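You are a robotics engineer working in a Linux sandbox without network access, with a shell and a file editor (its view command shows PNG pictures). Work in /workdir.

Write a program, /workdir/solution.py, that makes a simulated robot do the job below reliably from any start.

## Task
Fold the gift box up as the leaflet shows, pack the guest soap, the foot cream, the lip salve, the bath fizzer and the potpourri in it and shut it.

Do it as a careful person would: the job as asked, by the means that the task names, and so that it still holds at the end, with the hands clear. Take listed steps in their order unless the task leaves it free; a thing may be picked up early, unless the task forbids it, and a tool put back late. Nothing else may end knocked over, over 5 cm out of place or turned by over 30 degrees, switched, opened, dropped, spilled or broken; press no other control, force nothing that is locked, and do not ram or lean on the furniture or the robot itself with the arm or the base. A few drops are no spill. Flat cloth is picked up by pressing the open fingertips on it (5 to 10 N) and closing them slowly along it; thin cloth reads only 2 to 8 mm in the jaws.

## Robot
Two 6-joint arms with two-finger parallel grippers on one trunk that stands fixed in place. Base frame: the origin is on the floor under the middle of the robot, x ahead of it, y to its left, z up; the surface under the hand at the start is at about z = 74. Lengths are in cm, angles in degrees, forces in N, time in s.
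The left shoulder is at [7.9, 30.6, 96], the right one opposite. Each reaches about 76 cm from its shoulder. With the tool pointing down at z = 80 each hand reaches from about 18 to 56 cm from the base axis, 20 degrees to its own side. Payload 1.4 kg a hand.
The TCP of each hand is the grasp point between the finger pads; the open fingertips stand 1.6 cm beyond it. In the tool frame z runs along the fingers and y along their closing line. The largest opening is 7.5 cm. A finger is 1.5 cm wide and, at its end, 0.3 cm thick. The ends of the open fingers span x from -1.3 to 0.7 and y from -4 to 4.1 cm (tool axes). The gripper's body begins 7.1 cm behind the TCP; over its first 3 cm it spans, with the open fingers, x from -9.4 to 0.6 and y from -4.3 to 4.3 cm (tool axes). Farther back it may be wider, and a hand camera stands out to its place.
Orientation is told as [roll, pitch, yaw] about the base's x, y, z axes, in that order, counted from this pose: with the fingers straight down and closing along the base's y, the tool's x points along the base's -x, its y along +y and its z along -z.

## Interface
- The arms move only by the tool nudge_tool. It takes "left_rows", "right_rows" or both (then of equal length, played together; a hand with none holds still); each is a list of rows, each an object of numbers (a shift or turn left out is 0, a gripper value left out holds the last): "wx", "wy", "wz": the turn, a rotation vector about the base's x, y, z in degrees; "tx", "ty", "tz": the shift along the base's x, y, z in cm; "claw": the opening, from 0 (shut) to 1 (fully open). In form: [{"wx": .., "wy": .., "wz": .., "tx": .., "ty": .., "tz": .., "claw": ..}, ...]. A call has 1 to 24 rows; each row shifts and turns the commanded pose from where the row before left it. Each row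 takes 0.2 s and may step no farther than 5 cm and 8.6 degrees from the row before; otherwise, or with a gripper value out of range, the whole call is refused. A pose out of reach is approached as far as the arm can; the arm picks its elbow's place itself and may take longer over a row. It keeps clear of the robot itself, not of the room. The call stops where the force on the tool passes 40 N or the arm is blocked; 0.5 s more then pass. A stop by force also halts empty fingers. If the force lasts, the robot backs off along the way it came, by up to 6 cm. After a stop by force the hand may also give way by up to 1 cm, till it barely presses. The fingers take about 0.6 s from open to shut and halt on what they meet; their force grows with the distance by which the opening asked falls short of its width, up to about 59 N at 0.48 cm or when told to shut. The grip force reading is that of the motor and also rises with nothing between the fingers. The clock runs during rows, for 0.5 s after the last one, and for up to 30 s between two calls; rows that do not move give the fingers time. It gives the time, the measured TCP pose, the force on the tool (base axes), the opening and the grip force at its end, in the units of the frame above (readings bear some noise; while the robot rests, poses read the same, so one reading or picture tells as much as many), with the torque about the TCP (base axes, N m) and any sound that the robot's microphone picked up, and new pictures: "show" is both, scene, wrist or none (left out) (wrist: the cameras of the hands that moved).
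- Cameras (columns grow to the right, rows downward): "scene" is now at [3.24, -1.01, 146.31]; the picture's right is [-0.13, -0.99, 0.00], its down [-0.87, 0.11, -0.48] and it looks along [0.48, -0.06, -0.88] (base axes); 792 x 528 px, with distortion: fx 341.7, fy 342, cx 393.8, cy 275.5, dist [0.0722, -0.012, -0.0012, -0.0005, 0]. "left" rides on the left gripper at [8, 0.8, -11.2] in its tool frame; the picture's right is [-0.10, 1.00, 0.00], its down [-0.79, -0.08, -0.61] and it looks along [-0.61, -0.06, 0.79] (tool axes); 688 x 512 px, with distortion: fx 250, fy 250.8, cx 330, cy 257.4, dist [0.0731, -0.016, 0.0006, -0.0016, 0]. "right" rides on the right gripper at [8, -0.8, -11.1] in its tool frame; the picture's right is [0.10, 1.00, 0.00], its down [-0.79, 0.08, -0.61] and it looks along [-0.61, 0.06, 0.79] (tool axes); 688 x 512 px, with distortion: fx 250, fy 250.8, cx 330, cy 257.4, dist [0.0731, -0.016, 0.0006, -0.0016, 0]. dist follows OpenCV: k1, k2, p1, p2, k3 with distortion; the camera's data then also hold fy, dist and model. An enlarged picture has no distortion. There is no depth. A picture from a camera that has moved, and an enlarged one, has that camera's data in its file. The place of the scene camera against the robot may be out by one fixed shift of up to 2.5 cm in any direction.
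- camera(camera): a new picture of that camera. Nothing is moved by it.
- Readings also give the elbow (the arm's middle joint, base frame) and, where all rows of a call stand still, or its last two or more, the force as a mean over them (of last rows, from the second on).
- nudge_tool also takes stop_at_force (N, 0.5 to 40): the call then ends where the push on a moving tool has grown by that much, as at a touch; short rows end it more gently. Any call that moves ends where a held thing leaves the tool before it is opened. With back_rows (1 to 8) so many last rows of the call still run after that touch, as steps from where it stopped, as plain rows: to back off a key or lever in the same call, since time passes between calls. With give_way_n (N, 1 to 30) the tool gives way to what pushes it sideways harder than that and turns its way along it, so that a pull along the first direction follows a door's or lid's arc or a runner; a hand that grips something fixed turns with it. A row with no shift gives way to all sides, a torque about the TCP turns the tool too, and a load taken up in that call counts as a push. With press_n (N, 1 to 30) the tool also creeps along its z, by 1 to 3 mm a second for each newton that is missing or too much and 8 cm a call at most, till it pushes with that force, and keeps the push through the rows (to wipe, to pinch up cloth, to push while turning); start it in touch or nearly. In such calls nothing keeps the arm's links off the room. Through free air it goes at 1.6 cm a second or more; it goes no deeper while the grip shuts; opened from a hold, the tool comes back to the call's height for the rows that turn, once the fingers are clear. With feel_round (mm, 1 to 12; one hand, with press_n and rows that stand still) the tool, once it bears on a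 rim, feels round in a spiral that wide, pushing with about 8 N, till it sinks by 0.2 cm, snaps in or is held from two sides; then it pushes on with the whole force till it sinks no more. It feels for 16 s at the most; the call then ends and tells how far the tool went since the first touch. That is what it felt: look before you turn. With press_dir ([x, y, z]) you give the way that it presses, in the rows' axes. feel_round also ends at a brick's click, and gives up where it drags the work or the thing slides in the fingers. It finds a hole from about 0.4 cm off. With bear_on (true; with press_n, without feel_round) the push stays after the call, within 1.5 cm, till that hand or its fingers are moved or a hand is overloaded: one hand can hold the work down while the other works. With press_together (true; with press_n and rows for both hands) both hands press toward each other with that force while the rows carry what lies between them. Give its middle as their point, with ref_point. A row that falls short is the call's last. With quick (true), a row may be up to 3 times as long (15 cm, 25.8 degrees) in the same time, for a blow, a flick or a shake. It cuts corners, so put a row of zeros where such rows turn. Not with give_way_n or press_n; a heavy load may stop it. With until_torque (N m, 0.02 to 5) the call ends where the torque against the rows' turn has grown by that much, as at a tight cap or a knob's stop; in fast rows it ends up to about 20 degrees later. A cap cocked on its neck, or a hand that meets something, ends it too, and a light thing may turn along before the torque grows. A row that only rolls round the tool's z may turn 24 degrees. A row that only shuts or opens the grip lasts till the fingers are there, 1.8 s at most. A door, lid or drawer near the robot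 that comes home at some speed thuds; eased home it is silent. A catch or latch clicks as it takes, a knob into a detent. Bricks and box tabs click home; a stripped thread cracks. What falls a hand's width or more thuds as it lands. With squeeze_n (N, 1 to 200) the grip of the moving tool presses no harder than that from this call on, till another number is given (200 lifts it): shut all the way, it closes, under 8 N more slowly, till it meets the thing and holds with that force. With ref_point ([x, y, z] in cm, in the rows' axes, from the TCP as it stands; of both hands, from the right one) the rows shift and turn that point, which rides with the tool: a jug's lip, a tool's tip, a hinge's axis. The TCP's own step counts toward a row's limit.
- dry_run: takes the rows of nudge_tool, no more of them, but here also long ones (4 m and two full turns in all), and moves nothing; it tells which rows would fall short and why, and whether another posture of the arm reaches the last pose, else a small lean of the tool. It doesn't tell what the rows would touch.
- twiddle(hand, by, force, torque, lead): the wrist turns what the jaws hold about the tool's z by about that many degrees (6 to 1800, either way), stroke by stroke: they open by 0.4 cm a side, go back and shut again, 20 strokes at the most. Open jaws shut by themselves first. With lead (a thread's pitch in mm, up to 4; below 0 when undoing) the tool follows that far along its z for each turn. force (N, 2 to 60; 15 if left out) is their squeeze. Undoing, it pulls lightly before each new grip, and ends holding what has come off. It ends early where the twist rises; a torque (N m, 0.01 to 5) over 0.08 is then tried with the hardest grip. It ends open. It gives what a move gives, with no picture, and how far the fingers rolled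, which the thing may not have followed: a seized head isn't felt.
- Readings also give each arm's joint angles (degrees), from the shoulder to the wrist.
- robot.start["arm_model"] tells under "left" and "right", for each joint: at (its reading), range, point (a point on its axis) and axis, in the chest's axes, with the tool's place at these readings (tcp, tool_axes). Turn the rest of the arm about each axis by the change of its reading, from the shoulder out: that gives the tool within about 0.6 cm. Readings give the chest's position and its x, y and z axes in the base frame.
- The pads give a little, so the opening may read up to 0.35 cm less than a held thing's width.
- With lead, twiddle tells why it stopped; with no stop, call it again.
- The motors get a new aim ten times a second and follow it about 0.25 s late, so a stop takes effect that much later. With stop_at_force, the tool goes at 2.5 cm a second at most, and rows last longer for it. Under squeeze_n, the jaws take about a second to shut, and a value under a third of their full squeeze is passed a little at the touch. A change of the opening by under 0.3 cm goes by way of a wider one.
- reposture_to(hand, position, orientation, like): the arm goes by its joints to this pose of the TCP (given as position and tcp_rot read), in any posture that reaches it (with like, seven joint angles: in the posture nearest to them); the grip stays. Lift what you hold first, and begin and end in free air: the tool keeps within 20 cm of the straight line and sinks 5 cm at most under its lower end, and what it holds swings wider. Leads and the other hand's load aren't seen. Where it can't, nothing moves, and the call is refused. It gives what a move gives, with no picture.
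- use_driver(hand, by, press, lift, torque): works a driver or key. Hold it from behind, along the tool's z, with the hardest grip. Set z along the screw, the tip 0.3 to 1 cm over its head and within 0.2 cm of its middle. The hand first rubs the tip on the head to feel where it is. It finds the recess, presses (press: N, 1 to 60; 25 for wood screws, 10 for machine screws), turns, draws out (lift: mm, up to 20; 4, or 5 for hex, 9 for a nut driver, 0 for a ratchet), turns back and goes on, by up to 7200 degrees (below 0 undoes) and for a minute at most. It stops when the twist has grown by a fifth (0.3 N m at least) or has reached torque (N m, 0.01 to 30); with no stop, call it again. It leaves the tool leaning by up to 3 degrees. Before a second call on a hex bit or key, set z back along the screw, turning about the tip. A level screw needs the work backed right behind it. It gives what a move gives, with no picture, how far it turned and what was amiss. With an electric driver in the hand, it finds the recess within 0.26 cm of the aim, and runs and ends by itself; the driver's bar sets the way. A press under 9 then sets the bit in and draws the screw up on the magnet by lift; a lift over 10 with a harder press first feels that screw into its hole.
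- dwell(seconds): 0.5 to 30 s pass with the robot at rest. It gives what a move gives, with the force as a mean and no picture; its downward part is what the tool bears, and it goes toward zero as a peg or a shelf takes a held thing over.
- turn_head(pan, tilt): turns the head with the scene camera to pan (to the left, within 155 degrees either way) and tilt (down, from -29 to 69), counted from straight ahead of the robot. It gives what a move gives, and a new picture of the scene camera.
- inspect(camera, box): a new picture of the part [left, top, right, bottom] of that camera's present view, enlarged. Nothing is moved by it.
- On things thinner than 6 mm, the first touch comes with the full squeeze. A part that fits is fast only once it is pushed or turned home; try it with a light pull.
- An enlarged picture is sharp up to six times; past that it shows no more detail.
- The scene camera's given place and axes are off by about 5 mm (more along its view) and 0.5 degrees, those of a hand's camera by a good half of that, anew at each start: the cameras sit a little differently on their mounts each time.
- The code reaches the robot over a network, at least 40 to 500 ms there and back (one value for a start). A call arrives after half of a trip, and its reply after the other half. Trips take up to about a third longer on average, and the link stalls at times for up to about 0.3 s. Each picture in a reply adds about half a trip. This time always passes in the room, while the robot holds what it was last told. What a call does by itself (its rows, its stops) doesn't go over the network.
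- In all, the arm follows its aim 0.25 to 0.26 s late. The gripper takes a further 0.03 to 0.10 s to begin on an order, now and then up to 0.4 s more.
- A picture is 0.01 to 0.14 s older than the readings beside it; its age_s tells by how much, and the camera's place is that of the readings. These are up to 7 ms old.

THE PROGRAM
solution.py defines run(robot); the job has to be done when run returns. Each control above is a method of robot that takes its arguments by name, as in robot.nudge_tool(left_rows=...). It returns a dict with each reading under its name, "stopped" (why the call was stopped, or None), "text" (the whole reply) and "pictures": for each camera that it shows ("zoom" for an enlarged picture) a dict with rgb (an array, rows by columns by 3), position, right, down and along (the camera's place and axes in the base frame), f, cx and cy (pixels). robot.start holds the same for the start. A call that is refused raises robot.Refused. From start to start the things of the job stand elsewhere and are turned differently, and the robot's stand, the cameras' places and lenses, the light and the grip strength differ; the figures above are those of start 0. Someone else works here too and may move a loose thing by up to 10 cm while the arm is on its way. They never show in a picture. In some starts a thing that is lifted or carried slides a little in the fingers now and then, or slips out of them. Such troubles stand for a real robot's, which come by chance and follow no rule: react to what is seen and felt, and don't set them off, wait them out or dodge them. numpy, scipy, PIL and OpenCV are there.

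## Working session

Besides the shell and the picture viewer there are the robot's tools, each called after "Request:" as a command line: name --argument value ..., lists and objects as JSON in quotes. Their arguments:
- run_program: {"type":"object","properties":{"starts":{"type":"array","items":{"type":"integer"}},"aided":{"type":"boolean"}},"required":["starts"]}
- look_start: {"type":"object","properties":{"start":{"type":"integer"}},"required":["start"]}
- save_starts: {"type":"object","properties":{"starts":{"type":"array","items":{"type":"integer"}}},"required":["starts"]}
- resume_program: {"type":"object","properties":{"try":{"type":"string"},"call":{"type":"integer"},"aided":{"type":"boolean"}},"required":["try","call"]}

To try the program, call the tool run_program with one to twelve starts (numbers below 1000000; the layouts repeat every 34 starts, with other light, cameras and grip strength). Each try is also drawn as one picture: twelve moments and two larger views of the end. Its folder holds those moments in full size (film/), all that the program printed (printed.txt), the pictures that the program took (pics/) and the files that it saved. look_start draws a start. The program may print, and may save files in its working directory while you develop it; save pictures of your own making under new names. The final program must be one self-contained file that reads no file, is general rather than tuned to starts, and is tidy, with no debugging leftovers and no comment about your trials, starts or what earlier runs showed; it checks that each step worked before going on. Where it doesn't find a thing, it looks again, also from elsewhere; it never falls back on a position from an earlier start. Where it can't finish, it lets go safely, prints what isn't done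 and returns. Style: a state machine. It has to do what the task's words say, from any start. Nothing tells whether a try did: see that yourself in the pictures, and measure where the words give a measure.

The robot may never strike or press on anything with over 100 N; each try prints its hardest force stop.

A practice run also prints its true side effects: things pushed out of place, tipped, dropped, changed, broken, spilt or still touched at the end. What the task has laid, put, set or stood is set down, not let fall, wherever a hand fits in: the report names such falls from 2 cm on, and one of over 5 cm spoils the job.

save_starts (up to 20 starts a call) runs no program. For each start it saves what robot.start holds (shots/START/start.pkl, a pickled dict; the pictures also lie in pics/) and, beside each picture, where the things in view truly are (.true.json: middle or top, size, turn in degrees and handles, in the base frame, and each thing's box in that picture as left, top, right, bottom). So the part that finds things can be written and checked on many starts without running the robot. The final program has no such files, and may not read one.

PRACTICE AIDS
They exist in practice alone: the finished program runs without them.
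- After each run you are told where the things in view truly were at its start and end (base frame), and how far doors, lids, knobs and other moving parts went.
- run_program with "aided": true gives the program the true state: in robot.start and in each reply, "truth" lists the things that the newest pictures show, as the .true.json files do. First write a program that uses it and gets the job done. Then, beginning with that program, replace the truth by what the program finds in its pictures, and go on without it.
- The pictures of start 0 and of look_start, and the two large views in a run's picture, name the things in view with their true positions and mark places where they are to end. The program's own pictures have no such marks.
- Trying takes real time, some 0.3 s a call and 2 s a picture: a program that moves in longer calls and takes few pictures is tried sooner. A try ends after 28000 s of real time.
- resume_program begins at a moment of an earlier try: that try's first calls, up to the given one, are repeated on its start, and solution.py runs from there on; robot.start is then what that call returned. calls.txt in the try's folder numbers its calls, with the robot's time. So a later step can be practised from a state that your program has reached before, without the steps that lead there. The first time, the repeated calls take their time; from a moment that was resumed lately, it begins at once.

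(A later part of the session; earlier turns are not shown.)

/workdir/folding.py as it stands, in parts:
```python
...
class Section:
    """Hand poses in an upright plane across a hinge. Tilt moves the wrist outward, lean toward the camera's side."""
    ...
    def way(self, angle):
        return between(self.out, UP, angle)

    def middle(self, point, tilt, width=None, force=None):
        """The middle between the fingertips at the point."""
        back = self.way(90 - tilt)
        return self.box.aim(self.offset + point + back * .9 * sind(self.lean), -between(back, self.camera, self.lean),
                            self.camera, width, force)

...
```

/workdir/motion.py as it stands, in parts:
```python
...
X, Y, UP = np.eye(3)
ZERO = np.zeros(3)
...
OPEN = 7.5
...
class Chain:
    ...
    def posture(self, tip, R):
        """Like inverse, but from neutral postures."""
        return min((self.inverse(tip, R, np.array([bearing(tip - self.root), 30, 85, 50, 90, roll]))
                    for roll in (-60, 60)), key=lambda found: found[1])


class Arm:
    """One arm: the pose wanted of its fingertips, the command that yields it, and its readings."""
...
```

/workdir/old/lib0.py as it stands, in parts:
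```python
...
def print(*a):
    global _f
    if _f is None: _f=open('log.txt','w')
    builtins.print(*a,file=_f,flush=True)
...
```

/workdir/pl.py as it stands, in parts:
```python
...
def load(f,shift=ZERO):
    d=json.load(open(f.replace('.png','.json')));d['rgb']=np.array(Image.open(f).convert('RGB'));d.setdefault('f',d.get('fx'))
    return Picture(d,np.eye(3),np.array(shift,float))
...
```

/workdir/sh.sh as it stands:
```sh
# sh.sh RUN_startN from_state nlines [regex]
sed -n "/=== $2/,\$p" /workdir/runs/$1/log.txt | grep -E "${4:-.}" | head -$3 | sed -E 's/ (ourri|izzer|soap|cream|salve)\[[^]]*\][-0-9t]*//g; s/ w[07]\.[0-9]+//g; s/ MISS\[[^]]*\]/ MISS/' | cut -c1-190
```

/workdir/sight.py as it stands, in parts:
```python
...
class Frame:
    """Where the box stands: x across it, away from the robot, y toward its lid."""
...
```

```bash
cd /workdir && grep -E "===|PRINT" runs/063_start18/log.txt | cut -c1-150 | tr '\n' ';' ; echo; sh sh.sh 063_start18 "lid call" 60
```

```text
=== survey call 0 t 0;=== calibrate call 4 t 6 edge 22.0;=== clear call 44 t 70;=== clear call 60 t 97;=== drag call 60 t 97;=== drag call 74 t 116;=== near_side call 76 t 120;=== far_side call 94 t 162;=== square_sides call 117 t 219;=== square_sides call 127 t 257;=== square_sides call 137 t 294;=== ears call 139 t 299;=== ears call 160 t 366;=== ears call 173 t 406;=== ears call 194 t 470;=== front call 196 t 474;=== front call 212 t 518;=== lock call 226 t 556;=== hand_over call 232 t 572;=== hand_over call 250 t 613;=== hand_over call 268 t 648;=== lid call 268 t 648;=== lid call 290 t 701;=== wings call 294 t 706;=== wings call 307 t 750;=== wings call 319 t 790;=== flap call 323 t 796;=== flap call 333 t 824;=== pack call 338 t 836;=== pack call 358 t 868;=== pack call 378 t 901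;=== pack call 399 t 934;=== pack call 419 t 965;=== pack call 438 t 995;=== pack call 447 t 1006;PRINT pack: the foot cream is not in the jaws;=== pack call 466 t 1038;=== pack call 475 t 1046;PRINT pack: the foot cream is not in the jaws;=== pack call 494 t 1078;=== pack call 503 t 1085;PRINT pack: the foot cream is not in the jaws;=== pack call 522 t 1117;PRINT pack: the foot cream is not to be seen;=== END pack call 542 t 1139 Ns=90 Fs=90 Nfe=90 Ffe=90 Nbe=91 Fbe=90 fw=90 top=94 in=85 bw=41 lid=32 Nw=88 Fw=88 flap=46;
=== lid call 268 t 648
[270] LOOK [34.7 1.6 4.8] err [-0.7 -0.2 -0.2] share 0.94
[271] take_front:180 r[0.9 -9. 9.1] e[-0.1 -0.1 0.1] F[-2 -2 2] w3.55
[272] grip:110 r[0.8 -8.8 2.6] e[-0.3 0. 0.2] F[1 0 3] box[35.5 1.4 5.]
[274] hold_for_lid:295 r[0.8 -8.8 2.6] e[-0.3 0. 0.2] F[1 0 3]
[275] carry:105 r[3.4 -9.5 2.6] e[-0.2 0.3 0.2] F[-4 -2 2] box[38.5 1.2 1.]
[276] hold_for_lid:297 r[0.7 -8.6 2.5] e[-0.3 0.3 0.1] F[-3 0 9]
[277] LOOK [37.8 1. 0.9] err [-0.7 -0.2 -0.1] share 0.86
MEAS bw:0/0? lid:0/-0? Nw:0/1? Fw:6/1? flap:0/0?
[278] scoop_flap:186 l[2.2 33.8 8.] e[-0.3 -0.2 0.1] F[-1 0 2] box[38.6 1.2 1.]
[279] scoop_flap:187 l[2.5 34. 3.2] e[-0.1 -0. 0.] F[1 1 1]
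[280] scoop_flap:190 r[1. -9.6 3.5] e[-0.1 -0.3 0.1] F[3 2 -2] box[38.8 0.5 0.]t8 bw=19 lid=-2
[281] scoop_flap:191 l[2.3 30. 3.1] e[-0.3 -0. -0.1] F[3 3 -2] box[38.8 0.4 0.]t8
[282] scoop_flap:192 l[2.2 30.5 4.] e[-0.3 -0. -0.2] F[0 -1 -3] r[0.9 -8.9 2.4] e[-0.2 -0. 0.] F[-3 -4 11] box[39. 0.7 0.] bw=5 lid=4
[283] scoop_flap:198 l[2.1 26.3 14.5] e[-0.5 -0.4 -0.1] F[-1 3 -3] box[39. 0.7 0.]t1 bw=21 lid=14 flap=2
[284] grip:110 l[2.2 26.6 15.3] e[-0.3 -0.2 -0.2] F[0 0 0] bw=29 flap=8
[285] crease_lid:210 l[1.6 3. 23.3] e[-0.9 0.6 0.2] F[-1 2 -1] box[38.9 0.8 0.]t1 bw=92 flap=-5
[286] crease_lid:211 box[39. 0.7 0.]t1
[287] crease_lid:212 l[1.8 8.2 21.1] e[-0.7 0.9 -0.7] r[3 2 0] F[2 -4 5] box[39. 0.8 0.] bw=38 lid=67 flap=-0
[288] crease_lid:213
[289] crease_lid:214 l[1.7 16.5 21.8] e[-0.8 -0.3 -0.6] F[6 -3 1] box[38.9 0.8 0.] bw=45 lid=33 flap=2
[290] release:123 l[0.5 17.6 26.9] e[-0.3 -0.1 -0.2] F[3 -2 -1] w4.95 bw=43
=== lid call 290 t 701
[291] hold_for_lid:291 l[-1.6 29.7 27.9] e[-0.3 -0.1 -0.2] F[0 -1 -3] w4.95
[293] hold_for_lid:297 r[0.9 -8.9 2.4] e[-0.2 -0. 0.] F[-3 -2 8]
[294] LOOK [38.2 0.6 0.1] err [-0.7 -0.2 0.1] share 0.80
MEAS bw:39/43? lid:37/33? Nw:0/1? Fw:2/1? flap:1/2?
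=== wings call 294 t 706
[296] hold_for_lid:295 r[0.8 -8.5 2.6] e[-0.1 -0. 0.2] F[-1 -1 -1]
[297] carry:105 r[3.2 -7.3 2.6] e[-0.2 0. 0.2] F[-4 -2 2] box[38.4 1.4 19.]
[298] hold_for_lid:297 r[0.6 -8.4 2.4] e[-0.3 0.1 0.] F[-6 1 10]
[299] LOOK [37.7 1.2 19.] err [-0.7 -0.2 -0.] share 0.74
MEAS bw:41/43? lid:34/33? Nw:-1/1? Fw:1/1? flap:1/2?
[300] turn_wing:229 l[11.4 19.3 26.6] e[-0.4 0.1 0.1] F[-10 3 -5] w5.97 box[38.5 1.4 19.]
[301] turn_wing:230 l[11.5 16.3 16.] e[-0.3 -0. 0.1] F[0 2 1] w5.97
[302] grip:110 l[11.5 16.1 15.9] e[-0.3 -0.2 0.] F[-3 1 -1] bw=41
[303] turn_wing:232 l[6.7 12.5 16.7] F[3 1 -1] bw=43 lid=36 Fw=114
[304] turn_wing:232 l[5.4 14.2 16.6] e[0.5 0.6 -0.1] r[0 0 7] F[6 -4 0] box[38.4 1.4 19.] bw=46 lid=32 Fw=148 flap=-20
[305] turn_wing:233 box[38.5 1.4 19.]
[306] turn_wing:234 l[8.1 12.5 17.] e[-0.2 0.4 0.1] F[-6 6 -2] lid=30 Fw=88 flap=-8
[307] release:123 l[7.9 14.7 28.] e[-0.4 0.2 -0.2] MISS F[-3 1 -4] w1.48 box[38.5 1.3 19.]
=== wings call 307 t 750
[308] hold_for_lid:291 l[5.9 26.5 29.1] e[-0.4 0. -0.1] MISS F[3 -2 3] w1.48
[309] park:62 l[21.7 45.1 25.1] e[-0.3 0.1 0.1] F[1 -1 0] w1.48 box[38.5 1.4 19.]
[310] hold_for_lid:297 r[0.8 -8.6 2.4] e[-0.2 0. 0.] F[-2 0 8]
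[311] LOOK [37.8 1.1 19.2] err [-0.7 -0.3 0.2] share 0.80
MEAS bw:47/47? lid:26/30? Nw:3/1? Fw:86/88? flap:-1/-8?
[312] turn_wing:229 l[-11. 20.3 26.7] F[3 -1 4] w6.01
[313] turn_wing:229 l[-12.4 19.5 26.7] e[-0.6 0.1 -0.1] F[3 -2 4] w6.01
[314] turn_wing:230 l[-12.1 16.5 16.1] e[-0.3 0.2 -0.1] F[1 1 2] w6.01
[315] grip:110 l[-12. 15.7 16.1] e[-0.4 0.5 -0.4] F[-1 3 0] Nw=19
[316] turn_wing:232 l[-4.9 15. 16.4] e[-0.1 -0.1 -0.2] F[1 -3 1] box[38.3 1.3 20.] bw=41 Nw=153 flap=-19
[317] turn_wing:233
[318] turn_wing:234 l[-8.6 13. 17.1] e[-0.3 0. -0.1] F[0 -1 0] box[38.4 1.4 20.] bw=43 Nw=88 flap=-8
[319] release:123 l[-8.7 16.5 28.] e[-0.4 0.2 -0.2] F[0 -1 -1] w1.48
=== wings call 319 t 790
[320] hold_for_lid:291 l[-10.7 28.4 29.3] e[-0.4 0. 0.1] r[-3 -7 2] MISS F[-1 -3 3] w1.48
[322] hold_for_lid:297 r[0.9 -8.5 2.5] e[-0.1 0.1 0.1] F[-1 -1 9]
[323] LOOK [37.7 1.2 19.7] err [-0.7 -0.2 -0.3] share 0.81
MEAS bw:41/43? lid:30/30? Nw:90/88? Fw:84/88? flap:-2/-8?
```

```bash
cd /workdir && sh sh.sh 063_start14 "lid call" 70 "bw|===|Nbe|Fbe" | sed -E 's/ F\[[^]]*\]//g' | head -42; grep -E "be[=:]" runs/063_start14/log.txt | tail -8 | cut -c1-200
```

```text
=== lid call 274 t 654
MEAS bw:-2/0? lid:3/-0? Nw:-9/0? Fw:1/1? flap:-2/0?
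[286] scoop_flap:190 r[0.8 -9.4 3.3] e[-0. -0.2 -0.2] box[37.4 -0.3 1.]t8 bw=18 lid=-2
[288] scoop_flap:192 l[2.3 30.9 3.9] e[-0.3 0.3 -0.3] r[0.8 -8.8 2.3] e[-0.1 -0.1 -0.1] box[37.7 -0.1 0.] bw=3 lid=3
[289] scoop_flap:198 l[2.5 27.1 14.5] e[-0.1 0.4 -0.1] bw=18 lid=15 flap=2
[291] crease_lid:210 l[2.1 3.8 23.2] e[-0.4 1.4 0.1] box[37.5 0. 1.] bw=67 lid=45 flap=-9
[293] crease_lid:212 l[2.1 8.8 21.] e[-0.4 1.5 -0.9] r[4 1 0] bw=22 lid=82 flap=0
[295] crease_lid:214 l[2.1 17. 22.1] e[-0.4 0.2 -0.3] bw=33 lid=44
[296] release:123 l[0.6 17.9 27.] e[-0.2 0.1 -0.1] w4.99 bw=32
=== lid call 296 t 706
[298] park:62 l[21.9 45.3 25.1] e[-0.1 0.3 0.1] w4.99 Fbe=88
MEAS bw:32/32? lid:43/43? Nw:-4/0? Fw:1/1? flap:-3/0?
=== wings call 300 t 711
MEAS bw:27/32? lid:47/43? Nw:-1/0? Fw:-1/1? flap:-4/0?
[309] turn_wing:232 l[6.8 13.2 15.9] box[37.2 0.4 18.] bw=28 lid=47 Fw=114
[310] turn_wing:232 l[5.1 14.9 15.7] e[0.3 0.3 -0.] r[-1 1 5] bw=31 lid=45 Fw=151 flap=-22
=== wings call 313 t 755
MEAS bw:32/30? lid:45/44? Nw:9/0? Fw:87/89? flap:-4/-9?
[323] turn_wing:232 l[-5. 14.3 15.8] e[-0.1 -0.8 0.1] box[37.1 0.5 20.] bw=28 Nw=154 flap=-18
=== wings call 326 t 796
MEAS bw:25/29? lid:44/46? Nw:88/88? Fw:85/89? flap:-6/-9?
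=== flap call 332 t 805
MEAS bw:26/29? lid:42/46? Nw:88/88? Fw:87/89? flap:-9/-9?
[340] turn_flap:253 l[2.5 21.9 17.] e[-0.5 0.4 -0.] r[-3 0 -2] MISS box[37.4 -0.2 1.] bw=16 flap=93
[341] turn_flap:254 l[3. 19.3 20.1] e[-0. 0. 0.1] box[37.5 -0.2 0.] bw=24 lid=43 flap=50
=== flap call 342 t 833
MEAS bw:27/24? lid:39/43? Nw:87/88? Fw:88/89? flap:54/46?
=== pack call 347 t 845
=== pack call 367 t 876
=== pack call 387 t 908
=== pack call 407 t 941
=== pack call 428 t 972
=== pack call 449 t 1006
=== pack call 468 t 1036
=== shut call 475 t 1040
MEAS bw:21/25 lid:45/41 Nw:87/88 Fw:87/89 flap:45/46
[480] raise_back:278 l[-0.3 9. 6.5] e[-0.3 0.1 0.4] r[-0.3 -9.6 2.7] e[-0.3 0.2 -0.2] box[37.4 -1.6 1.] bw=80 lid=48
[482] raise_back:280 l[-0. 19. 6.2] e[-0. 0.3 -0.] r[-0.3 -9.9 2.6] e[-0.3 -0. -0.3] bw=40 lid=44
[484] lower_lid:286 l[0.3 9. 7.4] e[0.3 0.9 0.7] r[-0.2 -10.2 2.5] e[-0.2 -0.4 -0.5] box[37.9 -2.3 -2.]t1 bw=63 lid=57
[485] lower_lid:288 l[2.9 8.6 7.7] e[2.9 1.5 1.7] r[-1 -4 4] box[39.2 -3.6 -10.] bw=65
[486] lower_lid:289 bw=68 lid=54
[490] tuck_flap:299 l[-1.1 5.8 6.3] e[-1.1 -1.3 0.3] r[0.7 -3.3 6.8] e[0.7 3.3 1.1] r[7 -2 1] box[37.8 -12.2 -1.] Ns=89 bw=61 lid=51 Nw=79
[159] turn_ear:122 l[-5.2 8.7 2.9] e[0.2 0. 0.] F[5 -3 -2] w0.20 Nbe=94
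[160] release:123 l[-5.4 8.9 10.] e[-0. 0.2 0.1] F[0 0 -2] w2.50 Nbe=90
MEAS Ns:89/90? Nfe:-32/-31 Nbe:91/90 Fs:87/87? Ffe:-12/-11? Fbe:91/91?
MEAS Ns:91/92? Nfe:90/90? Nbe:91/90 Fs:87/87? Ffe:91/91? Fbe:92/91?
[189] press:76 l[-1.7 2.7 0.4] e[-0.2 0.3 0.2] F[0 3 20] w0.00 box[35.2 0.8 0.] Fbe=85
[200] rise:59 l[-1.8 2.4 12.3] e[-0.3 0. 0.3] F[0 0 -4] w0.00 Ffe=89 Fbe=84
[298] park:62 l[21.9 45.3 25.1] e[-0.1 0.3 0.1] F[2 1 3] w4.99 Fbe=88
=== END shut call 583 t 1355 Ns=89 Fs=89 Nfe=90 Ffe=90 Nbe=89 Fbe=89 fw=90 top=84 in=95 bw=44 lid=47 Nw=76 Fw=89 flap=41
```

```bash
cd /workdir && for d in runs/063_* runs/060_*; do echo "$d $(sed -n '/=== shut/,$p' $d/log.txt | grep -m1 MEAS) | $(grep -m1 'crease_lid:21[12]' $d/log.txt | grep -oE 'bw=[0-9]+' ) $(sed -n '/=== shut/,$p' $d/log.txt | grep -E 'raise_back|lower_lid' | head -9 | grep -oE '(bw|lid)=[0-9]+' | tr '\n' ' ')"; done; ls runs/063_start14/pics | tail -20 | tr '\n' ' '
```

```text
runs/063_start10 MEAS bw:30/32 lid:40/39 Nw:86/88 Fw:87/88 flap:49/47 | bw=72 bw=80 lid=54 bw=39 lid=42 bw=76 lid=57 bw=84 lid=69 
runs/063_start14 MEAS bw:21/25 lid:45/41 Nw:87/88 Fw:87/89 flap:45/46 |  bw=80 lid=48 bw=40 lid=44 bw=63 lid=57 bw=65 bw=68 lid=54 
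runs/063_start16 MEAS bw:35/38 lid:33/29 Nw:88/88 Fw:84/88 flap:50/46 |  bw=90 lid=33 bw=44 bw=89 lid=42 bw=90 lid=65 
runs/063_start17 MEAS bw:34/38 lid:30/27 Nw:86/88 Fw:88/88 flap:44/46 |  bw=85 lid=32 bw=42 lid=30 bw=86 lid=42 bw=90 lid=60 
runs/063_start18  |  
runs/063_start19 MEAS bw:28/27 lid:30/33 Nw:88/88 Fw:86/88 flap:48/42 | bw=77 bw=86 lid=42 bw=42 lid=36 bw=83 lid=50 bw=90 lid=64 
runs/063_start35 MEAS bw:37/39 lid:32/32 Nw:87/88 Fw:86/89 flap:51/46 |  bw=87 lid=37 bw=44 lid=34 bw=84 lid=47 bw=90 lid=61 
runs/063_start43 MEAS bw:30/32 lid:40/38 Nw:86/88 Fw:88/88 flap:48/47 |  bw=82 lid=50 bw=41 lid=42 bw=79 lid=53 bw=85 lid=70 
runs/060_start10 MEAS bw:18/17 lid:32/34 Nw:84/86 Fw:86/86 flap:53/49 | bw=62 bw=21 lid=39 bw=61 lid=62 bw=63 bw=66 lid=59 
runs/060_start11 MEAS bw:30/30 lid:21/23 Nw:85/86 Fw:81/84 flap:51/47 |  bw=88 lid=44 bw=90 lid=64 
runs/060_start12 MEAS bw:23/23 lid:35/37 Nw:85/84 Fw:81/84 flap:53/48 |  bw=81 lid=58 bw=88 lid=70 
runs/060_start13 MEAS bw:30/31 lid:28/28 Nw:85/85 Fw:84/84 flap:49/48 |  bw=89 lid=45 lid=63 
runs/060_start14  |  
runs/060_start15 MEAS bw:28/31 lid:30/27 Nw:83/85 Fw:85/85 flap:48/48 |  bw=88 lid=44 bw=90 lid=62 
runs/060_start35 MEAS bw:24/25 lid:35/35 Nw:86/86 Fw:81/85 flap:53/49 |  bw=70 lid=57 bw=84 lid=58 lid=64 
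runs/060_start36 MEAS bw:26/26 lid:33/33 Nw:83/85 Fw:84/85 flap:50/48 |  bw=82 lid=53 bw=88 lid=65 
runs/060_start38 MEAS bw:33/32 lid:27/31 Nw:86/86 Fw:82/84 flap:50/48 |  bw=86 lid=48 bw=90 lid=62 
runs/060_start39 MEAS bw:32/32 lid:26/28 Nw:87/88 Fw:81/85 flap:52/47 |  bw=88 lid=45 bw=90 lid=63 
runs/060_start40 MEAS bw:31/33 lid:34/32 Nw:85/86 Fw:83/85 flap:42/48 |  bw=85 lid=50 bw=90 lid=64 
runs/060_start43 MEAS bw:27/26 lid:33/35 Nw:85/87 Fw:87/87 flap:52/49 |  bw=66 lid=58 bw=78 lid=56 bw=79 bw=0 lid=27 lid=44 
597_zoom.json 597_zoom.png 598_zoom.json 598_zoom.png 600_zoom.json 600_zoom.png 607_zoom.json 607_zoom.png 610_zoom.json 610_zoom.png 622_zoom.json 622_zoom.png 634_zoom.json 634_zoom.png 635_zoom.json 635_zoom.png 637_zoom.json 637_zoom.png 645_zoom.json 645_zoom.png 
```

```bash
cd /workdir && for d in runs/063_* runs/060_*; do echo "$(basename $d) $(sed -n '/=== front/,/=== wings/p' $d/log.txt | grep -E '[NF]be=' | sed -E 's/^(\[[0-9]+\]) ([a-z_:0-9]+).* ([NF]be=[0-9]+).*/\2 \3/' | tr '\n' ' ') | $(grep -E 'crease_lid' $d/log.txt | head -4 | sed -E 's/^\[[0-9]+\] crease_lid:[0-9]+//; s/ e\[[^]]*\]//; s/ F\[[^]]*\]//; s/ r\[-?[0-9]+ [^]]*\]//; s/ w0\.[0-9]+//; s/ box\[[^]]*\]//; s/ flap=-?[0-9]+//' | tr '\n' ';')"; done
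```

```text
063_start10 press:76 Fbe=85 catch:54 Fbe=83 rise:59 Fbe=82 park:62 Fbe=88  |  l[2.1 3.6 23.3]t1 bw=70 lid=44; bw=72 lid=40; l[2.1 8.5 21.1] bw=26 lid=79;;
063_start14 press:76 Fbe=85 rise:59 Fbe=84 park:62 Fbe=88  |  l[2.1 3.8 23.2] bw=67 lid=45;; l[2.1 8.8 21.] bw=22 lid=82;;
063_start16  |  l[2. 3.4 22.8]t1 bw=92;t1; l[2.1 8.3 21.2] bw=44 lid=61;;
063_start17 raise_front:138 Fbe=89  |  l[2.2 3.5 23.1] bw=91;t1; l[2.2 8.3 21.5] bw=44 lid=60;;
063_start18  |  l[1.6 3. 23.3]t1 bw=92;t1; l[1.8 8.2 21.1] bw=38 lid=67;;
063_start19 press:76 Fbe=87 raise_front:129 Fbe=85 press:76 Fbe=82 pinch_front:167 Fbe=81 park:62 Fbe=88  |  l[2. 3.8 22.9]t3 bw=75 lid=39; bw=77 lid=37; l[2.1 8.6 20.8]t1 bw=38 lid=70;;
063_start35 roll_front:151 Fbe=88 park:62 Fbe=90  |  l[1.9 3.4 23.3]t1 bw=91;t1; l[2. 8.2 21.3] bw=40 lid=65; bw=38;
063_start43  |  l[1.7 3.6 23.6] bw=76 lid=34;; l[1.8 8.7 21.2] bw=27 lid=78;;
060_start10 press:76 Fbe=82 park:62 Fbe=87  |  l[2.1 4. 23.1]t1 bw=60 lid=54; bw=62 lid=51; l[2.1 8.7 21.1] bw=24 lid=80;;
060_start11 press:76 Fbe=87 raise_front:141 Fbe=86 park:62 Fbe=90  |  l[1.9 3.4 23.] bw=91;; l[2. 8.5 21.1] bw=38 lid=66;;
060_start12  |  l[1.9 3.7 23.] bw=80 lid=30;; l[1.9 8.8 20.8] bw=29 lid=76;;
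060_start13 catch:43 Fbe=88 park:62 Fbe=90  |  l[1.9 3.4 23.1] bw=92;; l[2.1 8.3 21.3] bw=43 lid=60;;
060_start14 press:76 Fbe=85 raise_front:130 Fbe=83 === END hand_over call 297 t 671 Ns=91 Fs=89 Nfe=90 Ffe=90 Nbe=90 Fbe=82 fw=90 top=81 in=98 bw=0 lid=-0 Nw=0 Fw=1 flap=0  | 
060_start15  |  l[2.3 3.4 23.]t1 bw=91;; l[2.4 8.3 21.4] bw=43 lid=60;;
060_start35  |  l[2.1 3.4 23.4] bw=73 lid=37;; l[2.1 8.5 21.2] bw=26 lid=78;;
060_start36 catch:54 Fbe=86 raise_front:130 Fbe=84 rise:59 Fbe=83 hold_for_lid:291 Fbe=88  |  l[2.2 3.6 23.] bw=83 lid=26; lid=24; l[2.2 8.5 21.1] bw=35 lid=70;;
060_start38 press:76 Fbe=88 hold_for_lid:291 Fbe=90  |  l[2. 3.3 23.2] bw=91 lid=17;; l[2. 8.2 21.4] bw=40 lid=65;;
060_start39 press:76 Fbe=87 park:62 Fbe=90  |  l[1.9 3.5 23.] bw=91 lid=16;t1; l[1.9 8.2 21.3] bw=43 lid=61;;
060_start40  |  l[1.9 3.4 23.1] bw=91;; l[2. 8.3 21.] bw=36 lid=69;;
060_start43 press:76 Fbe=88 roll_front:151 Fbe=86 park:62 Fbe=88  |  l[1.9 3.7 23.7] bw=70 lid=40;; l[2.1 8.9 21.4] bw=23 lid=80;;
```

```bash
cd /workdir && cat mock.py | head -120; python3 - <<'E'
import pickle,numpy as np
from job import *
np.set_printoptions(suppress=True,precision=1)
s=pickle.load(open('shots/0/start.pkl','rb'))
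a=Arm(s,'left');print(a.chain.limits)
for x in (38,43):
  box=Frame(x,1,0,1)
  for lean in (12,20):
    sec=Section(box,Y,-X,ZERO,lean)
    for tilt in (60,68,75):
      o=''
      for y in (21,15,10):
        tip,R,_,_=sec.middle(y*Y+3*UP-sec.way(-tilt)*OPEN/2,tilt).values
        q,e=a.chain.posture(tip,R);o+=f' {np.round(q).astype(int)} {e:.2f}'
      print(x,lean,tilt,o)
E
```

```text
# offline kinematic smoke test: python3 mock.py starts...   (no vision, no physics)
import sys,pickle,json,glob,time
from job import *
import job as J
np.set_printoptions(suppress=True,precision=1,linewidth=250)
EDGE={0:23,1:20,2:23.5,3:27.5,4:27.75,5:19.75,6:32.5,7:20,8:22.75,9:23.5,10:26,11:23,12:28,13:28,14:28,15:33,16:23,17:23,18:22,19:31}
class Robot:
    class Refused(Exception): pass
    start=pickle.load(open('/workdir/shots/1/start.pkl','rb'))
def caller():
    f=sys._getframe(2)
    while f.f_code.co_filename.endswith(('motion.py','mock.py')): f=f.f_back
    return f
SEEN=set()
class M: rows=0;notes={};gaps={};lim=6
def send(s,rows,o):
    M.rows+=max(map(len,rows.values()))+4
    for steps in zip(*rows.values()):
        for a,st in zip(rows,steps): a.row(*st)
    for a in rows:
        a.seen_q=a.q;a.seen_tip,a.seen_R=a.chain.forward(a.q)[:2];f=caller();n=f.f_code.co_name
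        a.opening=float(a.width) if a.width>0 else f.f_locals['grip'].width if 'grip' in f.f_locals else (f.f_locals['low']+f.f_locals['high'])/2 if n=='grip' else .85 if n=='pinch_front' else .2
    s.heard='click, click'
row=Arm.row;inv=Chain.inverse
def inverse(s,tip,R,q):
    r=inv(s,tip,R,q)
    if sys._getframe(1).f_code.co_name=='move':
        at,T=s.forward(r[0])[:2];k=caller().f_code.co_name+':'+str(caller().f_lineno);e=np.linalg.norm(turn_of(T@R.T))
        if e>3 and not k.startswith(('rise','release')): M.notes[k+' deg']=max(M.notes.get(k+' deg',0),round(e))
    return r
def spheres(a,q):
    at,T,_,p=a.chain.forward(q);L=lambda u,v,r,n:[np.r_[x,r] for x in np.linspace(u,v,n)];t=lambda *v:at+T@v
    o=L(p[2],p[3],5.5,8)+L(p[3],t(-4.1,0,-18.2),5,3)+L(p[4],p[4],4,1)+L(t(-4.1,0,-18.2),t(-4.1,0,-12),3.8,3)
    for y in(-2.7,2.7): o+=L(t(-7.6,y,-10.2),t(-.6,y,-10.2),2,3)
    o+=L(t(0,0,0),t(-4,0,-7),1.5,4)+L(t(0,0,-13),t(*CAMERA),1.2,3)+L(t(*CAMERA),t(*CAMERA),2.8,1)
    return np.array(o)
NAME=['fore']*8+['j4']*3+['j5']+['j6']*3+['body']*6+['fing']*4+['cam']*4
def row2(s,q,w,F):
    o=[a for a in M.job.body.arms if a is not s][0];A,B=spheres(s,q),spheres(o,o.q)
    D=np.linalg.norm(A[:,None,:3]-B[:,:3],axis=2)-A[:,3:]-B[:,3];i,j=np.unravel_index(D.argmin(),D.shape);k=M.job.state[:6]+'.'+caller().f_code.co_name+s.name[0]
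    if D.min()<M.gaps.get(k,(M.lim,))[0]: M.gaps[k]=(round(float(D.min()),1),NAME[i]+'-'+NAME[j],caller().f_lineno)
    if len(M.job.leaflet):
        D=cdist(A[:,:3],M.job.leaflet).min(1)-A[:,3];k='LEAF'+k
        if D.min()<M.gaps.get(k,(5,))[0]: M.gaps[k]=(round(float(D.min()),1),NAME[D.argmin()],caller().f_lineno)
    at,T=s.chain.forward(q)[:2];c=at+T@CAMERA;b=at-12*T[:,2];k=caller().f_code.co_name+':'+str(caller().f_lineno)
    if c[0]<18.5 and c[2]<91 or b[0]<22.5 and b[2]<93: M.notes[k+' TRUNK']=(round(c[0]),round(b[0]))
    return row(s,q,w,F)
Body.send=send;Chain.inverse=inverse;Arm.row=row2
def wait(s,t): M.rows+=5*t
Body.wait=wait
class Pic:
    def __getattr__(s,k): return lambda *a,**kw:1.
Bench.look=lambda s,*a:setattr(s,'picture',Pic());Bench.measure=lambda s,h:0;Job.measure_front=lambda s:0
Packing.seek=lambda s,i:None;Packing.spot_in=lambda s,*a:True;Item.find=lambda s,*a:False;Eyes.hand=lambda s,a:None
roll=Folding.roll_side
def roll2(s,arm,sec,hinge): roll(s,arm,sec,hinge);s.box=s.box.moved([(hinge-HALF_WIDTH*sec.out)[0],0,0])
Folding.roll_side=roll2
plan=Packing.plan
def plan2(s,arm,item,*a):
    t=time.time();r=plan(s,arm,item,*a)
    M.plans.append(f'{item.name[-5:]}{np.round(item.centre[:2]).astype(int)}'+(f'a{r[0].across}l{r[0].lean}h{r[1]%360:.0f}>{s.box.local(r[2])[:2] if s.over_base(r[2]) else np.round(r[2][:2]).astype(int)}h{r[3]%360:.0f}' if r else 'NONE')+(f' cpu{time.time()-t:.0f}' if time.time()-t>2 else ''));return r
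Packing.plan=plan2
def LEAF(n):
    d=pickle.load(open(f'/workdir/runs/047_start{n}/out.pkl','rb'))['scene'] if n<10 else pickle.load(open(f'/workdir/shots/{n}/start.pkl','rb'))
    return Picture(d['pictures']['scene'],np.eye(3),np.array([0,0,-2.1])).leaflet()
def trial(n,verbose=True):
    T={}
    for f in glob.glob(f'/workdir/shots/{n}/pics/*.true.json'):
        d=json.load(open(f))
        for t in (d if isinstance(d,list) else d.get('things',d)): T[t['name']]=t
    j=Job(Robot());b=T['gift box'];j.box=Frame(*b['centre'][:2],(b['yaw']+90)%180-90,1 if abs(b['yaw'])<90 else -1);j.edge=EDGE[n];j.leaflet=LEAF(n)
    j.aft,j.fore=j.body.arms[::j.box.hand]
    for i in j.items: i.centre=np.r_[T[i.name]['centre'][:2],74];i.yaw=T[i.name]['yaw']
    M.job=j;M.gaps={};j.state='clear';M.rows=0;M.notes={};M.plans=[];j.park()
    while j.advance():
        if not verbose and j.state in('hand_over','pack'): j.state={'pack':'shut'}.get(j.state,'lid')
    new=lambda k,v:(k,v) not in SEEN and not SEEN.add((k,v))
    print(n,j.state,f't={M.rows/5:.0f}',{k:v for k,v in M.notes.items() if new(k,0)},' '.join(f'{k}:{v[2]}={v[0]}{v[1]}' for k,v in M.gaps.items() if new(k,v[0]//1.5)))
    if verbose=='v' or j.state!='done': print('    ',' '.join(' '.join(M.plans).split()).replace('[ ','['))
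if __name__=='__main__':
    for n in sys.argv[2:] or range(20): trial(int(n),sys.argv[1].strip('q'))
[[-148.  -88.   34.  -88.    2. -118.]
 [ 173.  118.  175.   88.  178.  118.]]
38 12 60  [-11  36 122  18  29  -2] 0.00 [ -1  33 129  -4  32  18] 0.00 [  8  33 132 -19  36  32] 0.00
38 12 68  [-14  41 118  24  22  -8] 0.00 [ -4  38 129  -9  23  19] 0.00 [  5  38 134 -30  28  37] 0.00
38 12 75  [-16  48 113  33  15 -17] 0.00 [ -6  42 129 -15  16  21] 0.00 [  3  44 134 -44  21  44] 0.00
38 20 60  [-12  31 133  -3  30  10] 0.00 [ -1  30 140 -25  35  29] 0.00 [  9  31 141 -37  41  41] 0.00
38 20 68  [-15  36 131  -4  21   9] 0.00 [ -4  36 140 -35  27  34] 0.00 [  6  38 142 -51  34  48] 0.00
38 20 75  [-17  41 129  -3  14   8] 0.00 [ -6  42 140 -47  20  41] 0.00 [  3  46 142 -66  28  56] 0.00
43 12 60  [-10  42 109  22  30   1] 0.00 [ -1  40 116   3  32  19] 0.00 [  7  39 118 -10  35  31] 0.00
43 12 68  [-12  47 106  26  22  -3] 0.00 [ -3  43 116  -3  23  20] 0.00 [  4  43 120 -20  27  36] 0.00
43 12 75  [-14  52 101  32  15  -9] 0.00 [ -5  47 116 -10  16  24] 0.00 [  3  48 121 -34  21  44] 0.00
43 20 60  [-11  37 121   0  30  14] 0.00 [ -1  36 127 -18  35  30] 0.00 [  7  37 128 -29  40  40] 0.00
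43 20 68  [-13  41 120  -3  22  15] 0.00 [ -3  41 128 -28  27  35] 0.00 [  5  42 130 -41  33  47] 0.00
43 20 75  [-15  46 119  -6  15  17] 0.00 [ -5  46 128 -41  21  43] 0.00 [  3  48 130 -56  27  56] 0.00
```

```bash
cd /workdir && for n in 10 43 35 17; do echo "== $n"; sh sh.sh 063_start$n shut 30 "lower_lid:(286|288|290|293)|tuck|press_lid:309|PRINT|LOOK" | head -13 | cut -c1-175; done
```

```text
== 10
[470] LOOK [38.1 -0.1 -0.5] err [-1.3 0.2 0.5] share 0.88
[477] lower_lid:286 l[-0.6 7.8 7.] e[-0.6 -0.4 0.3] F[1 2 -2] r[-0.3 -9.4 3.1] e[-0.3 0.4 0.2] F[0 -2 2] box[39.3 -0.6 0.] Nbe=92 bw=76 lid=57
[478] lower_lid:288 l[-0.5 6.6 6.] e[-0.5 -0.5 -0.] F[1 1 -2] box[39.3 -0.5 0.] Nbe=89 bw=84 lid=69
[480] lower_lid:290 l[-0.5 7.2 5.7] e[-0.5 0.1 -0.3] F[1 -1 -1] r[-0.1 -17.1 4.9] e[-0.1 -0. -0.1] F[2 2 -4]
[481] LOOK [38.1 -0.3 0.1] err [-1.2 0.2 0.1] share 0.88
[482] lower_lid:293 l[-0.6 7.4 5.4] e[-0.6 0.3 -0.6] F[3 0 0] r[-0.1 -13.2 7.1] e[-0.1 -0.2 0.1] F[-6 -4 0] lid=72
[483] tuck_flap:299 l[-0.5 6.8 6.3] e[-0.5 -0.3 0.3] F[3 4 0] r[-0. -6.3 5.9] e[-0. 0.2 0.2] F[0 -7 2] box[39.3 -0.3 0.] lid=68 flap=106
[484] tuck_flap:301 l[-0.5 6.5 6.8] e[-0.5 0.3 2.] r[-3 2 0] F[-1 14 17] box[39.3 -0.4 0.] bw=90 lid=65 flap=101
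[485] tuck_flap:302 l[-0.7 6. 4.4] e[-0.7 -0.2 -0.4] F[1 1 6] r[-0.3 -10. 6.4] e[-0.3 -0. -0.1] F[4 3 -2] box[39.1 -0.9 -1.] bw=88 lid=92 flap=87
[486] tuck_flap:303 l[-0.6 6.1 4.3] e[-0.6 -0.2 -0.4] F[-1 -1 4] r[-0.1 -6.4 11.1] e[-0.1 -0.3 0.1] F[-2 -3 1]
[487] tuck_flap:304 r[-0. -6.2 6.6] e[-0. -0.2 0.2] F[-1 -3 3]
[488] press_lid:309 r[-0.8 -6.7 4.9] e[-0.8 -0.7 -0.4] F[1 1 8] lid=95 flap=85
[493] LOOK [37.9 -0.7 -1.2] err [-1.2 0.2 -0.2] share 0.84
== 43
[497] LOOK [38.3 -0.2 -0.4] err [-0.2 0. 0.6] share 0.93
[504] lower_lid:286 l[-0.9 7.8 6.9] e[-0.9 -0.3 0.2] F[2 3 -1] r[-0.5 -9.3 3.1] e[-0.5 0.5 0.1] F[0 -2 1] box[38.4 -0.3 0.] bw=79 lid=53
[505] lower_lid:288 l[-0.7 6.7 5.8] e[-0.7 -0.4 -0.2] F[0 1 -2] bw=85 lid=70
[507] lower_lid:290 l[-0.6 7.1 5.7] e[-0.6 -0. -0.3] F[1 0 0] r[-0.3 -17.1 4.8] e[-0.3 0. -0.1] F[-2 1 -5] Nbe=89
[508] LOOK [38.2 -0.3 0.6] err [-0.2 0. 0.6] share 0.92
[509] lower_lid:293 l[-0.7 7.2 5.5] e[-0.7 0.1 -0.5] F[4 0 0] r[-0.3 -13.1 7.] e[-0.3 -0.1 0.] F[-5 -3 0] lid=72
[510] tuck_flap:299 l[-0.5 6.7 6.3] e[-0.5 -0.4 0.3] F[1 5 -1] r[-0.3 -6.2 5.9] e[-0.3 0.4 0.2] F[3 -6 4] box[38.4 -0.2 0.] lid=67 flap=109
[511] tuck_flap:301 l[-0.6 6.6 6.9] e[-0.6 0.3 2.1] r[-3 2 0] F[-5 15 19] bw=90 lid=64
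[512] tuck_flap:302 l[-0.5 5.8 4.4] e[-0.5 -0.5 -0.4] F[1 1 6] r[-0.5 -10. 6.3] e[-0.5 0. -0.2] F[4 3 -1] box[38.3 -1.4 -1.] bw=88 lid=92 flap=87
[513] tuck_flap:303 l[-0.5 5.8 4.3] e[-0.5 -0.4 -0.4] F[1 -1 4] r[-0.2 -6.1 11.1] e[-0.2 -0.1 0.1] F[-6 -3 -1]
[514] tuck_flap:304 r[-0.3 -6.1 6.4] e[-0.3 -0. 0.] F[0 0 3]
[515] press_lid:309 r[-0.9 -6.6 5.1] e[-0.9 -0.5 -0.3] F[0 0 10] lid=94 flap=85
[520] LOOK [38.1 -1.4 -1.2] err [-0.2 0. -0.2] share 0.84
== 35
[452] LOOK [38. -0.7 -0.] err [0.1 0.1 -0.] share 0.92
[459] lower_lid:286 l[-0.6 7.7 7.] e[-0.6 -0.4 0.3] F[1 2 -2] r[-0.5 -9.4 3.1] e[-0.5 0.4 0.1] F[-1 -3 1] box[37.8 -1. 0.] bw=84 lid=47
[460] lower_lid:288 l[-0.6 6.5 6.] e[-0.6 -0.6 0.] F[-1 1 -2] bw=90 lid=61
[462] lower_lid:290 l[-0.4 6.9 5.8] e[-0.4 -0.2 -0.2] F[0 0 -1] r[-0.2 -17.2 4.9] e[-0.2 -0.1 -0.] F[-2 1 -2]
[463] LOOK [37.9 -0.8 0.6] err [0.1 0.2 0.6] share 0.93
[464] lower_lid:293 l[-0.5 7.2 5.5] e[-0.5 0.1 -0.5] F[4 0 0] r[-0.4 -13.2 7.] e[-0.4 -0.2 -0.] F[-4 -3 0] lid=64
[465] tuck_flap:299 l[-0.3 6.8 6.4] e[-0.3 -0.3 0.4] F[0 8 3] r[-0.4 -7.1 5.7] e[-0.4 -0.6 0.1] F[-2 -11 5] Nbe=89 bw=84 flap=97
[466] tuck_flap:301 l[-0.4 6.5 6.6] e[-0.4 0.2 1.9] r[-5 3 0] F[0 2 3] box[37.8 -1.1 0.] bw=88 lid=69 flap=99 !!['stopped in row 8 (left hand): the force on the tool passed it
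PRINT shut: stopped in row 8 (left hand): the force on the tool passed its limit at 40 N (the readings are from after the stop); the commanded pose is now the measured one
[476] LOOK [38.2 2.1 -0.6] err [0.1 0.1 0.4] share 0.88
[483] lower_lid:286 l[-0.4 7.9 6.6] e[-0.4 -0.3 -0.1] F[0 3 -2] r[0.2 -8.9 3.3] e[0.2 1. 0.4] F[-3 -3 2] box[38. 2.3 -1.] bw=90 lid=46
[484] lower_lid:288 l[-0.5 6.9 5.4] e[-0.5 -0.2 -0.6] F[-1 1 -2] lid=68
[486] lower_lid:290 l[-0.4 7.1 5.4] e[-0.4 -0. -0.6] F[1 0 -1] r[-0. -16.7 5.1] e[-0. 0.4 0.1] F[1 2 -4]
== 17
[460] LOOK [37.5 -1.9 2.5] err [1.3 0.1 -0.5] share 0.91
[467] lower_lid:286 l[-0. 7.6 7.3] e[-0. -0.5 0.6] F[-2 3 6] r[-0.7 -9.6 2.8] e[-0.7 0.3 -0.2] F[-1 -2 1] box[36.3 -2.4 3.] bw=86 lid=42
[468] lower_lid:288 l[-0. 6.5 6.3] e[-0. -0.6 0.3] F[0 2 -2] bw=90 lid=60
[470] lower_lid:290 l[-0.1 7. 5.9] e[-0.1 -0.1 -0.1] F[0 -1 -1] r[-0.3 -17.5 4.7] e[-0.3 -0.3 -0.2] F[0 1 -2] lid=62
[471] LOOK [37.5 -2.3 2.6] err [1.2 0.1 -0.4] share 0.93
[472] lower_lid:293 l[-0.2 7.3 5.8] e[-0.2 0.2 -0.2] F[-2 1 2] r[-0.2 -13.5 6.9] e[-0.2 -0.5 -0.1] F[-6 -3 0]
[473] tuck_flap:299 l[0.2 6.6 6.7] e[0.2 -0.5 0.7] F[0 8 3] r[-0.3 -6.7 5.7] e[-0.3 -0.2 0.] F[1 -9 3] box[36.4 -2.9 2.] bw=88 lid=57 flap=132
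[474] tuck_flap:301 l[0.1 6.7 7.1] e[0.1 0.4 2.4] r[-3 2 0] F[-4 20 23] box[36.4 -3. 2.] bw=90 flap=129
[475] tuck_flap:302 l[0.5 4.9 6.7] e[0.5 -1.4 2.] r[-4 0 0] F[0 6 18] r[-0.7 -10.7 5.5] e[-0.7 -0.7 -0.9] F[5 1 0] box[36.6 -5.5 -1.]t1 bw=84 lid=68 flap=94
[476] tuck_flap:303 l[0.2 5.8 4.6] e[0.2 -0.5 -0.1] F[1 0 5] r[-0.2 -6.4 10.8] e[-0.2 -0.4 -0.1] F[-4 -2 0] box[36.5 -5.4 -1.] bw=87 lid=90 flap=89
[477] tuck_flap:304 r[-0.1 -6.5 6.3] e[-0.1 -0.4 -0.1] F[1 0 3]
[478] press_lid:309 r[-0.3 -6.7 5.1] e[-0.3 -0.6 -0.2] F[0 0 9] Fbe=90 lid=94 flap=85
[483] LOOK [37.8 -5.3 -1.2] err [1.3 0.1 -0.2] share 0.86
```

```bash
cd /workdir && sed -n '/=== pack call 399/,/=== pack call 475/p' runs/063_start18/log.txt | grep -vE "FIND (ourri|izzer| soap|soap)" | sed -E 's/ F\[[^]]*\]//g' | cut -c1-190
```

```text
=== pack call 399 t 934
[401] LOOK [37.5 0.4 -2.4] err [-0.7 -0.3 -0.4] share 0.92
[405] FIND cream scene [32.6 -29.9] err [-0.7 -0.2] 0
[406] FIND salve scene [32.3 -41.8] err [-0.8 -0.2]
PLAN foot cream right across 180 lean 10 head 303 -> [34.5 -4.4] box[-2.8 -4.9] 358 cpu 0.0
[408] FIND cream hand [32.8 -29.9] err [-0.5 -0.2] 0
[409] transfer:121 r[32.6 -30. 3.] e[-0.2 -0.1 -0.] w6.16
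[410] transfer:122 r[32.5 -30.1 0.5] e[-0.3 -0.2 0.] w2.96 cream[32.9 -30. 75.]123
[411] transfer:125 r[32.8 -30.1 2.5] e[-0.1 -0.2 0.] w2.96 cream[33.1 -30.1 76.9]123
[412] fly:162 r[32.6 -30.1 10.] e[-0.3 -0.2 -0.1] w2.96 cream[32.9 -30. 84.4]123
[413] fly:163 r[34.3 -4.5 10.1] e[-0.1 -0.1 0.] w2.96 cream[34.6 -4.6 84.7]178t1
[414] fly:165 r[34.4 -4.3 8.4] e[-0.1 0. 0.1] w2.96 cream[34.7 -4.5 83.]178t1
[415] FIND cream hand [34.6 -4.5] err [-0.1 0.] -1
[416] set_down:141 r[-3.4 -5. 2.3] e[-0.3 -0.1 0.] w2.96 cream[34.3 -4.7 76.9]178t1
[417] set_down:142 r[-3.5 -5. 0.7] e[-0.4 -0.1 -0.1] w2.96 box[38.2 0.5 -2.] cream[34.3 -4.6 75.3]178
[418] set_down:144 r[-3.5 -4.9 3.6] e[-0.4 -0. -0.2] w4.06 box[38. 0.1 -1.] ourri[41.7 4.1 75.3]179 izzer[33.8 4. 75.3]146 soap[42.3 -4. 75.3]90 cream[34.2 -5. 75.3]179
=== pack call 419 t 965
[420] park:62 l[21.5 44.6 25.] e[-0.5 -0.4 -0.] w3.00 r[21.7 -45.2 25.1] e[-0.3 -0.2 0.1] w4.06 lid=33
[421] LOOK [37.3 -0.1 -0.9] err [-0.7 -0.2 0.1] share 0.93
[425] FIND cream scene [34.2 -5.2] err [-0. -0.2] 0
[425] FIND cream scene [34. -5.2] err [-0.2 -0.2] 0
[426] FIND salve scene [32.3 -41.8] err [-0.8 -0.2]
PLAN lip salve right across 0 lean 10 head 330 -> [36.3 -0.7] box[-1. -0.6] 30 cpu 0.0
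[428] FIND salve hand [32.7 -41.6] err [-0.4 0.]
[429] transfer:121 r[32.4 -41.6 2.9] e[-0.3 -0. -0.1] w7.37
[430] transfer:122 r[32.4 -41.8 0.7] e[-0.2 -0.2 0.2] w4.10 salve[32.9 -41.9 74.9]-133
[431] transfer:125 r[32.5 -41.8 2.5] e[-0.2 -0.2 -0.] w4.06 salve[32.9 -41.9 76.6]-133
[432] fly:162 r[32.4 -41.7 8.1] e[-0.3 -0.1 -0.2] w4.06 salve[32.9 -41.9 82.2]-133
[433] fly:163 r[36. -1. 8.2] e[-0.3 -0.3 -0.2] w4.06 salve[36.6 -1.1 82.6]-72
[434] FIND salve hand [35.9 -1.] err [-0.7 0.1]
[435] set_down:141 r[-1.4 -0.7 2.1] e[-0.5 -0.1 -0.2] w4.06 salve[36.6 -1. 76.6]-72
[436] set_down:142 r[-1.3 -0.6 0.8] e[-0.4 -0. -0.1] w4.06 salve[36.7 -0.9 75.2]-72t1
[437] set_down:144 r[-1.3 -0.7 3.6] e[-0.4 -0.1 -0.2] w5.19 box[38.1 0.1 -1.] cream[34.3 -5.7 75.3]173
=== pack call 438 t 995
[440] LOOK [37.3 -0.2 -0.9] err [-0.8 -0.3 0.1] share 0.93
[444] FIND cream scene [34.2 -5.9] err [-0.1 -0.2] 1
[444] FIND cream scene [34. -5.8] err [-0.3 -0.1] 1
[445] FIND salve scene [36.1 -1.] err [-0.6 -0.1]
[445] FIND salve scene [36. -1.] err [-0.7 -0.1]
PLAN foot cream right None cpu 0.1
PLAN foot cream right None cpu 0.1
PLAN foot cream right None cpu 0.2
PLAN foot cream right across 180 lean 20 head 354 -> [36. -18.] box[-1. -17.9] 0 cpu 0.1
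[447] FIND cream hand False
=== pack call 447 t 1006
[449] LOOK [37.3 -0.2 -0.9] err [-0.8 -0.3 0.1] share 0.93
[453] FIND cream scene [34.2 -5.9] err [-0.1 -0.2] 1
[453] FIND cream scene [34. -5.9] err [-0.3 -0.2] 1
[454] FIND salve scene [36.1 -1.] err [-0.6 -0.1]
[454] FIND salve scene [36. -1.] err [-0.7 -0.1]
PLAN foot cream right None cpu 0.0
PLAN foot cream right None cpu 0.0
PLAN foot cream right None cpu 0.1
PLAN foot cream right across 180 lean 20 head 354 -> [36. -18.] box[-1. -17.9] 0 cpu 0.1
[456] FIND cream hand False
[457] transfer:121 r[33.6 -6.1 5.7] e[-0.4 -0.2 2.2] w4.29 top=88
[458] transfer:122 r[34. -7.5 5.1] e[-0. -1.6 4.2] r[-5 -2 2] w0.00 box[38.8 0.7 -1.] top=94 in=85 ourri[42.4 4.7 75.3]179 izzer[34.5 4.5 75.3]146 soap[43. -3.4 75.3]90 cream[35. -5.2 75.3]1
PRINT pack: the foot cream is not in the jaws
[459] back_off:43 l[-16.5 44.5 25.] e[-0.5 -0.4 -0.] w3.00 r[-3.2 -7.4 5.1] e[0. -1.6 4.2] r[-5 -2 2] w0.00
[460] release:123 l[-16.4 44.8 30.] e[-0.3 -0.1 0.] r[6 -7 0] MISS[-43 -7 93 86 90 2] w4.99
[461] rise:59 l[-16.4 44.8 30.] e[-0.3 -0.1 0.] r[6 -7 0] MISS[-43 -7 93 86 90 2] w4.99
[462] back_off:43 l[-16.3 44.8 30.1] e[-0.3 -0.1 0.1] r[7 -7 0] MISS[-43 -7 93 86 90 2] w4.99 r[-3.1 -7.4 5.1] e[0.1 -1.6 4.2] r[-5 -3 1] w0.00 box[38.8 0.8 -1.]
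[463] release:123 r[-4.4 -5.8 5.7] e[0.5 -0.2 0.1] w1.99
=== pack call 466 t 1038
[468] LOOK [38.1 0.5 -0.9] err [-0.7 -0.3 0.1] share 0.93
[472] FIND cream scene [34.9 -5.3] err [-0.1 -0.2] 0
[472] FIND cream scene [34.8 -5.3] err [-0.2 -0.2] 0
[473] FIND salve scene [36.9 -0.4] err [-0.5 -0.1]
[473] FIND salve scene [36.7 -0.4] err [-0.7 -0.1]
PLAN foot cream right None cpu 0.0
PLAN foot cream right None cpu 0.0
PLAN foot cream right None cpu 0.0
PLAN foot cream right across 180 lean 25 head 354 -> [36. -18.] box[-1.8 -18.6] 0 cpu 0.1
[475] FIND cream hand False
=== pack call 475 t 1046
```

```bash
cd /workdir && tail -1 runs/060_start35/log.txt; grep -E "top=|fw=" runs/060_start35/log.txt | tail -5 | sed -E 's/ F\[[^]]*\]//g; s/ (ourri|izzer|soap|cream|salve)\[[^]]*\][-0-9t]*//g' | cut -c1-170; sed -n '/=== pack call 503/,$p' runs/063_start18/log.txt | grep -E "cream" | sed -E 's/ F\[[^]]*\]//g; s/ (ourri|izzer|soap|salve)\[[^]]*\][-0-9t]*//g' | cut -c1-170; ls runs/063_start18/pics | grep png | tail -9 | tr '\n' ' '
```

```text
=== END done call 490 t 1158 Ns=90 Fs=89 Nfe=90 Ffe=90 Nbe=90 Fbe=90 fw=90 top=94 in=85 bw=88 lid=94 Nw=88 Fw=88 flap=85
[226] pinch_front:162 r[-0.1 -8.7 1.9] e[-0.1 0.1 -0.1] w0.85 fw=90 top=73 in=107
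[229] pinch_front:167 r[-0.2 -8.7 1.8] e[-0.2 0.2 -0.2] w0.95 top=80 in=101 !!['click, click']
[469] press_lid:289 r[-0.4 -6.6 8.4] e[-0.4 -0.6 3.] w0.00 top=91 in=89
[470] press_lid:290 top=95 in=85 Nw=88
=== END done call 490 t 1158 Ns=90 Fs=89 Nfe=90 Ffe=90 Nbe=90 Fbe=90 fw=90 top=94 in=85 bw=88 lid=94 Nw=88 Fw=88 flap=85
[509] FIND cream scene [34.8 -3.9] err [0. -0.2] -2
[509] FIND cream scene [34.7 -3.9] err [-0.1 -0.2] -2
PLAN foot cream right None cpu 0.0
PLAN foot cream right None cpu 0.0
PLAN foot cream right None cpu 0.0
PLAN foot cream right across 180 lean 35 head 340 -> [36. -18.] box[0.8 -19.5] 0 cpu 0.1
[512] FIND cream hand False
[514] transfer:122 r[36.8 -4.4 5.7] e[2.1 -0.5 4.6] r[-4 -9 0] w0.00 box[43. 3.1 -10.] cream[37.9 -2.5 75.3]166
PRINT pack: the foot cream is not in the jaws
[519] release:123 r[-3. -5. 6.1] e[3.1 0.6 0.8] r[1 -7 -2] w1.99 box[41.8 3.1 -15.] cream[36.2 -2.1 75.3]162 !!["row 7 (row 7: the arm would meet the robot's body; short 
[521] park:62 r[22.4 -45.5 23.6] e[0.4 -0.5 -1.4] w1.99 box[42.3 1.7 -9.] bw=41 cream[37.3 -4. 75.3]167
[528] FIND cream scene False
[530] FIND cream scene False
[532] FIND cream scene False
[534] FIND cream scene False
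PRINT pack: the foot cream is not to be seen
582_zoom.png 583_zoom.png 584_zoom.png 585_zoom.png 587_scene.png 588_scene.png 589_scene.png 590_scene.png 591_scene.png 
```

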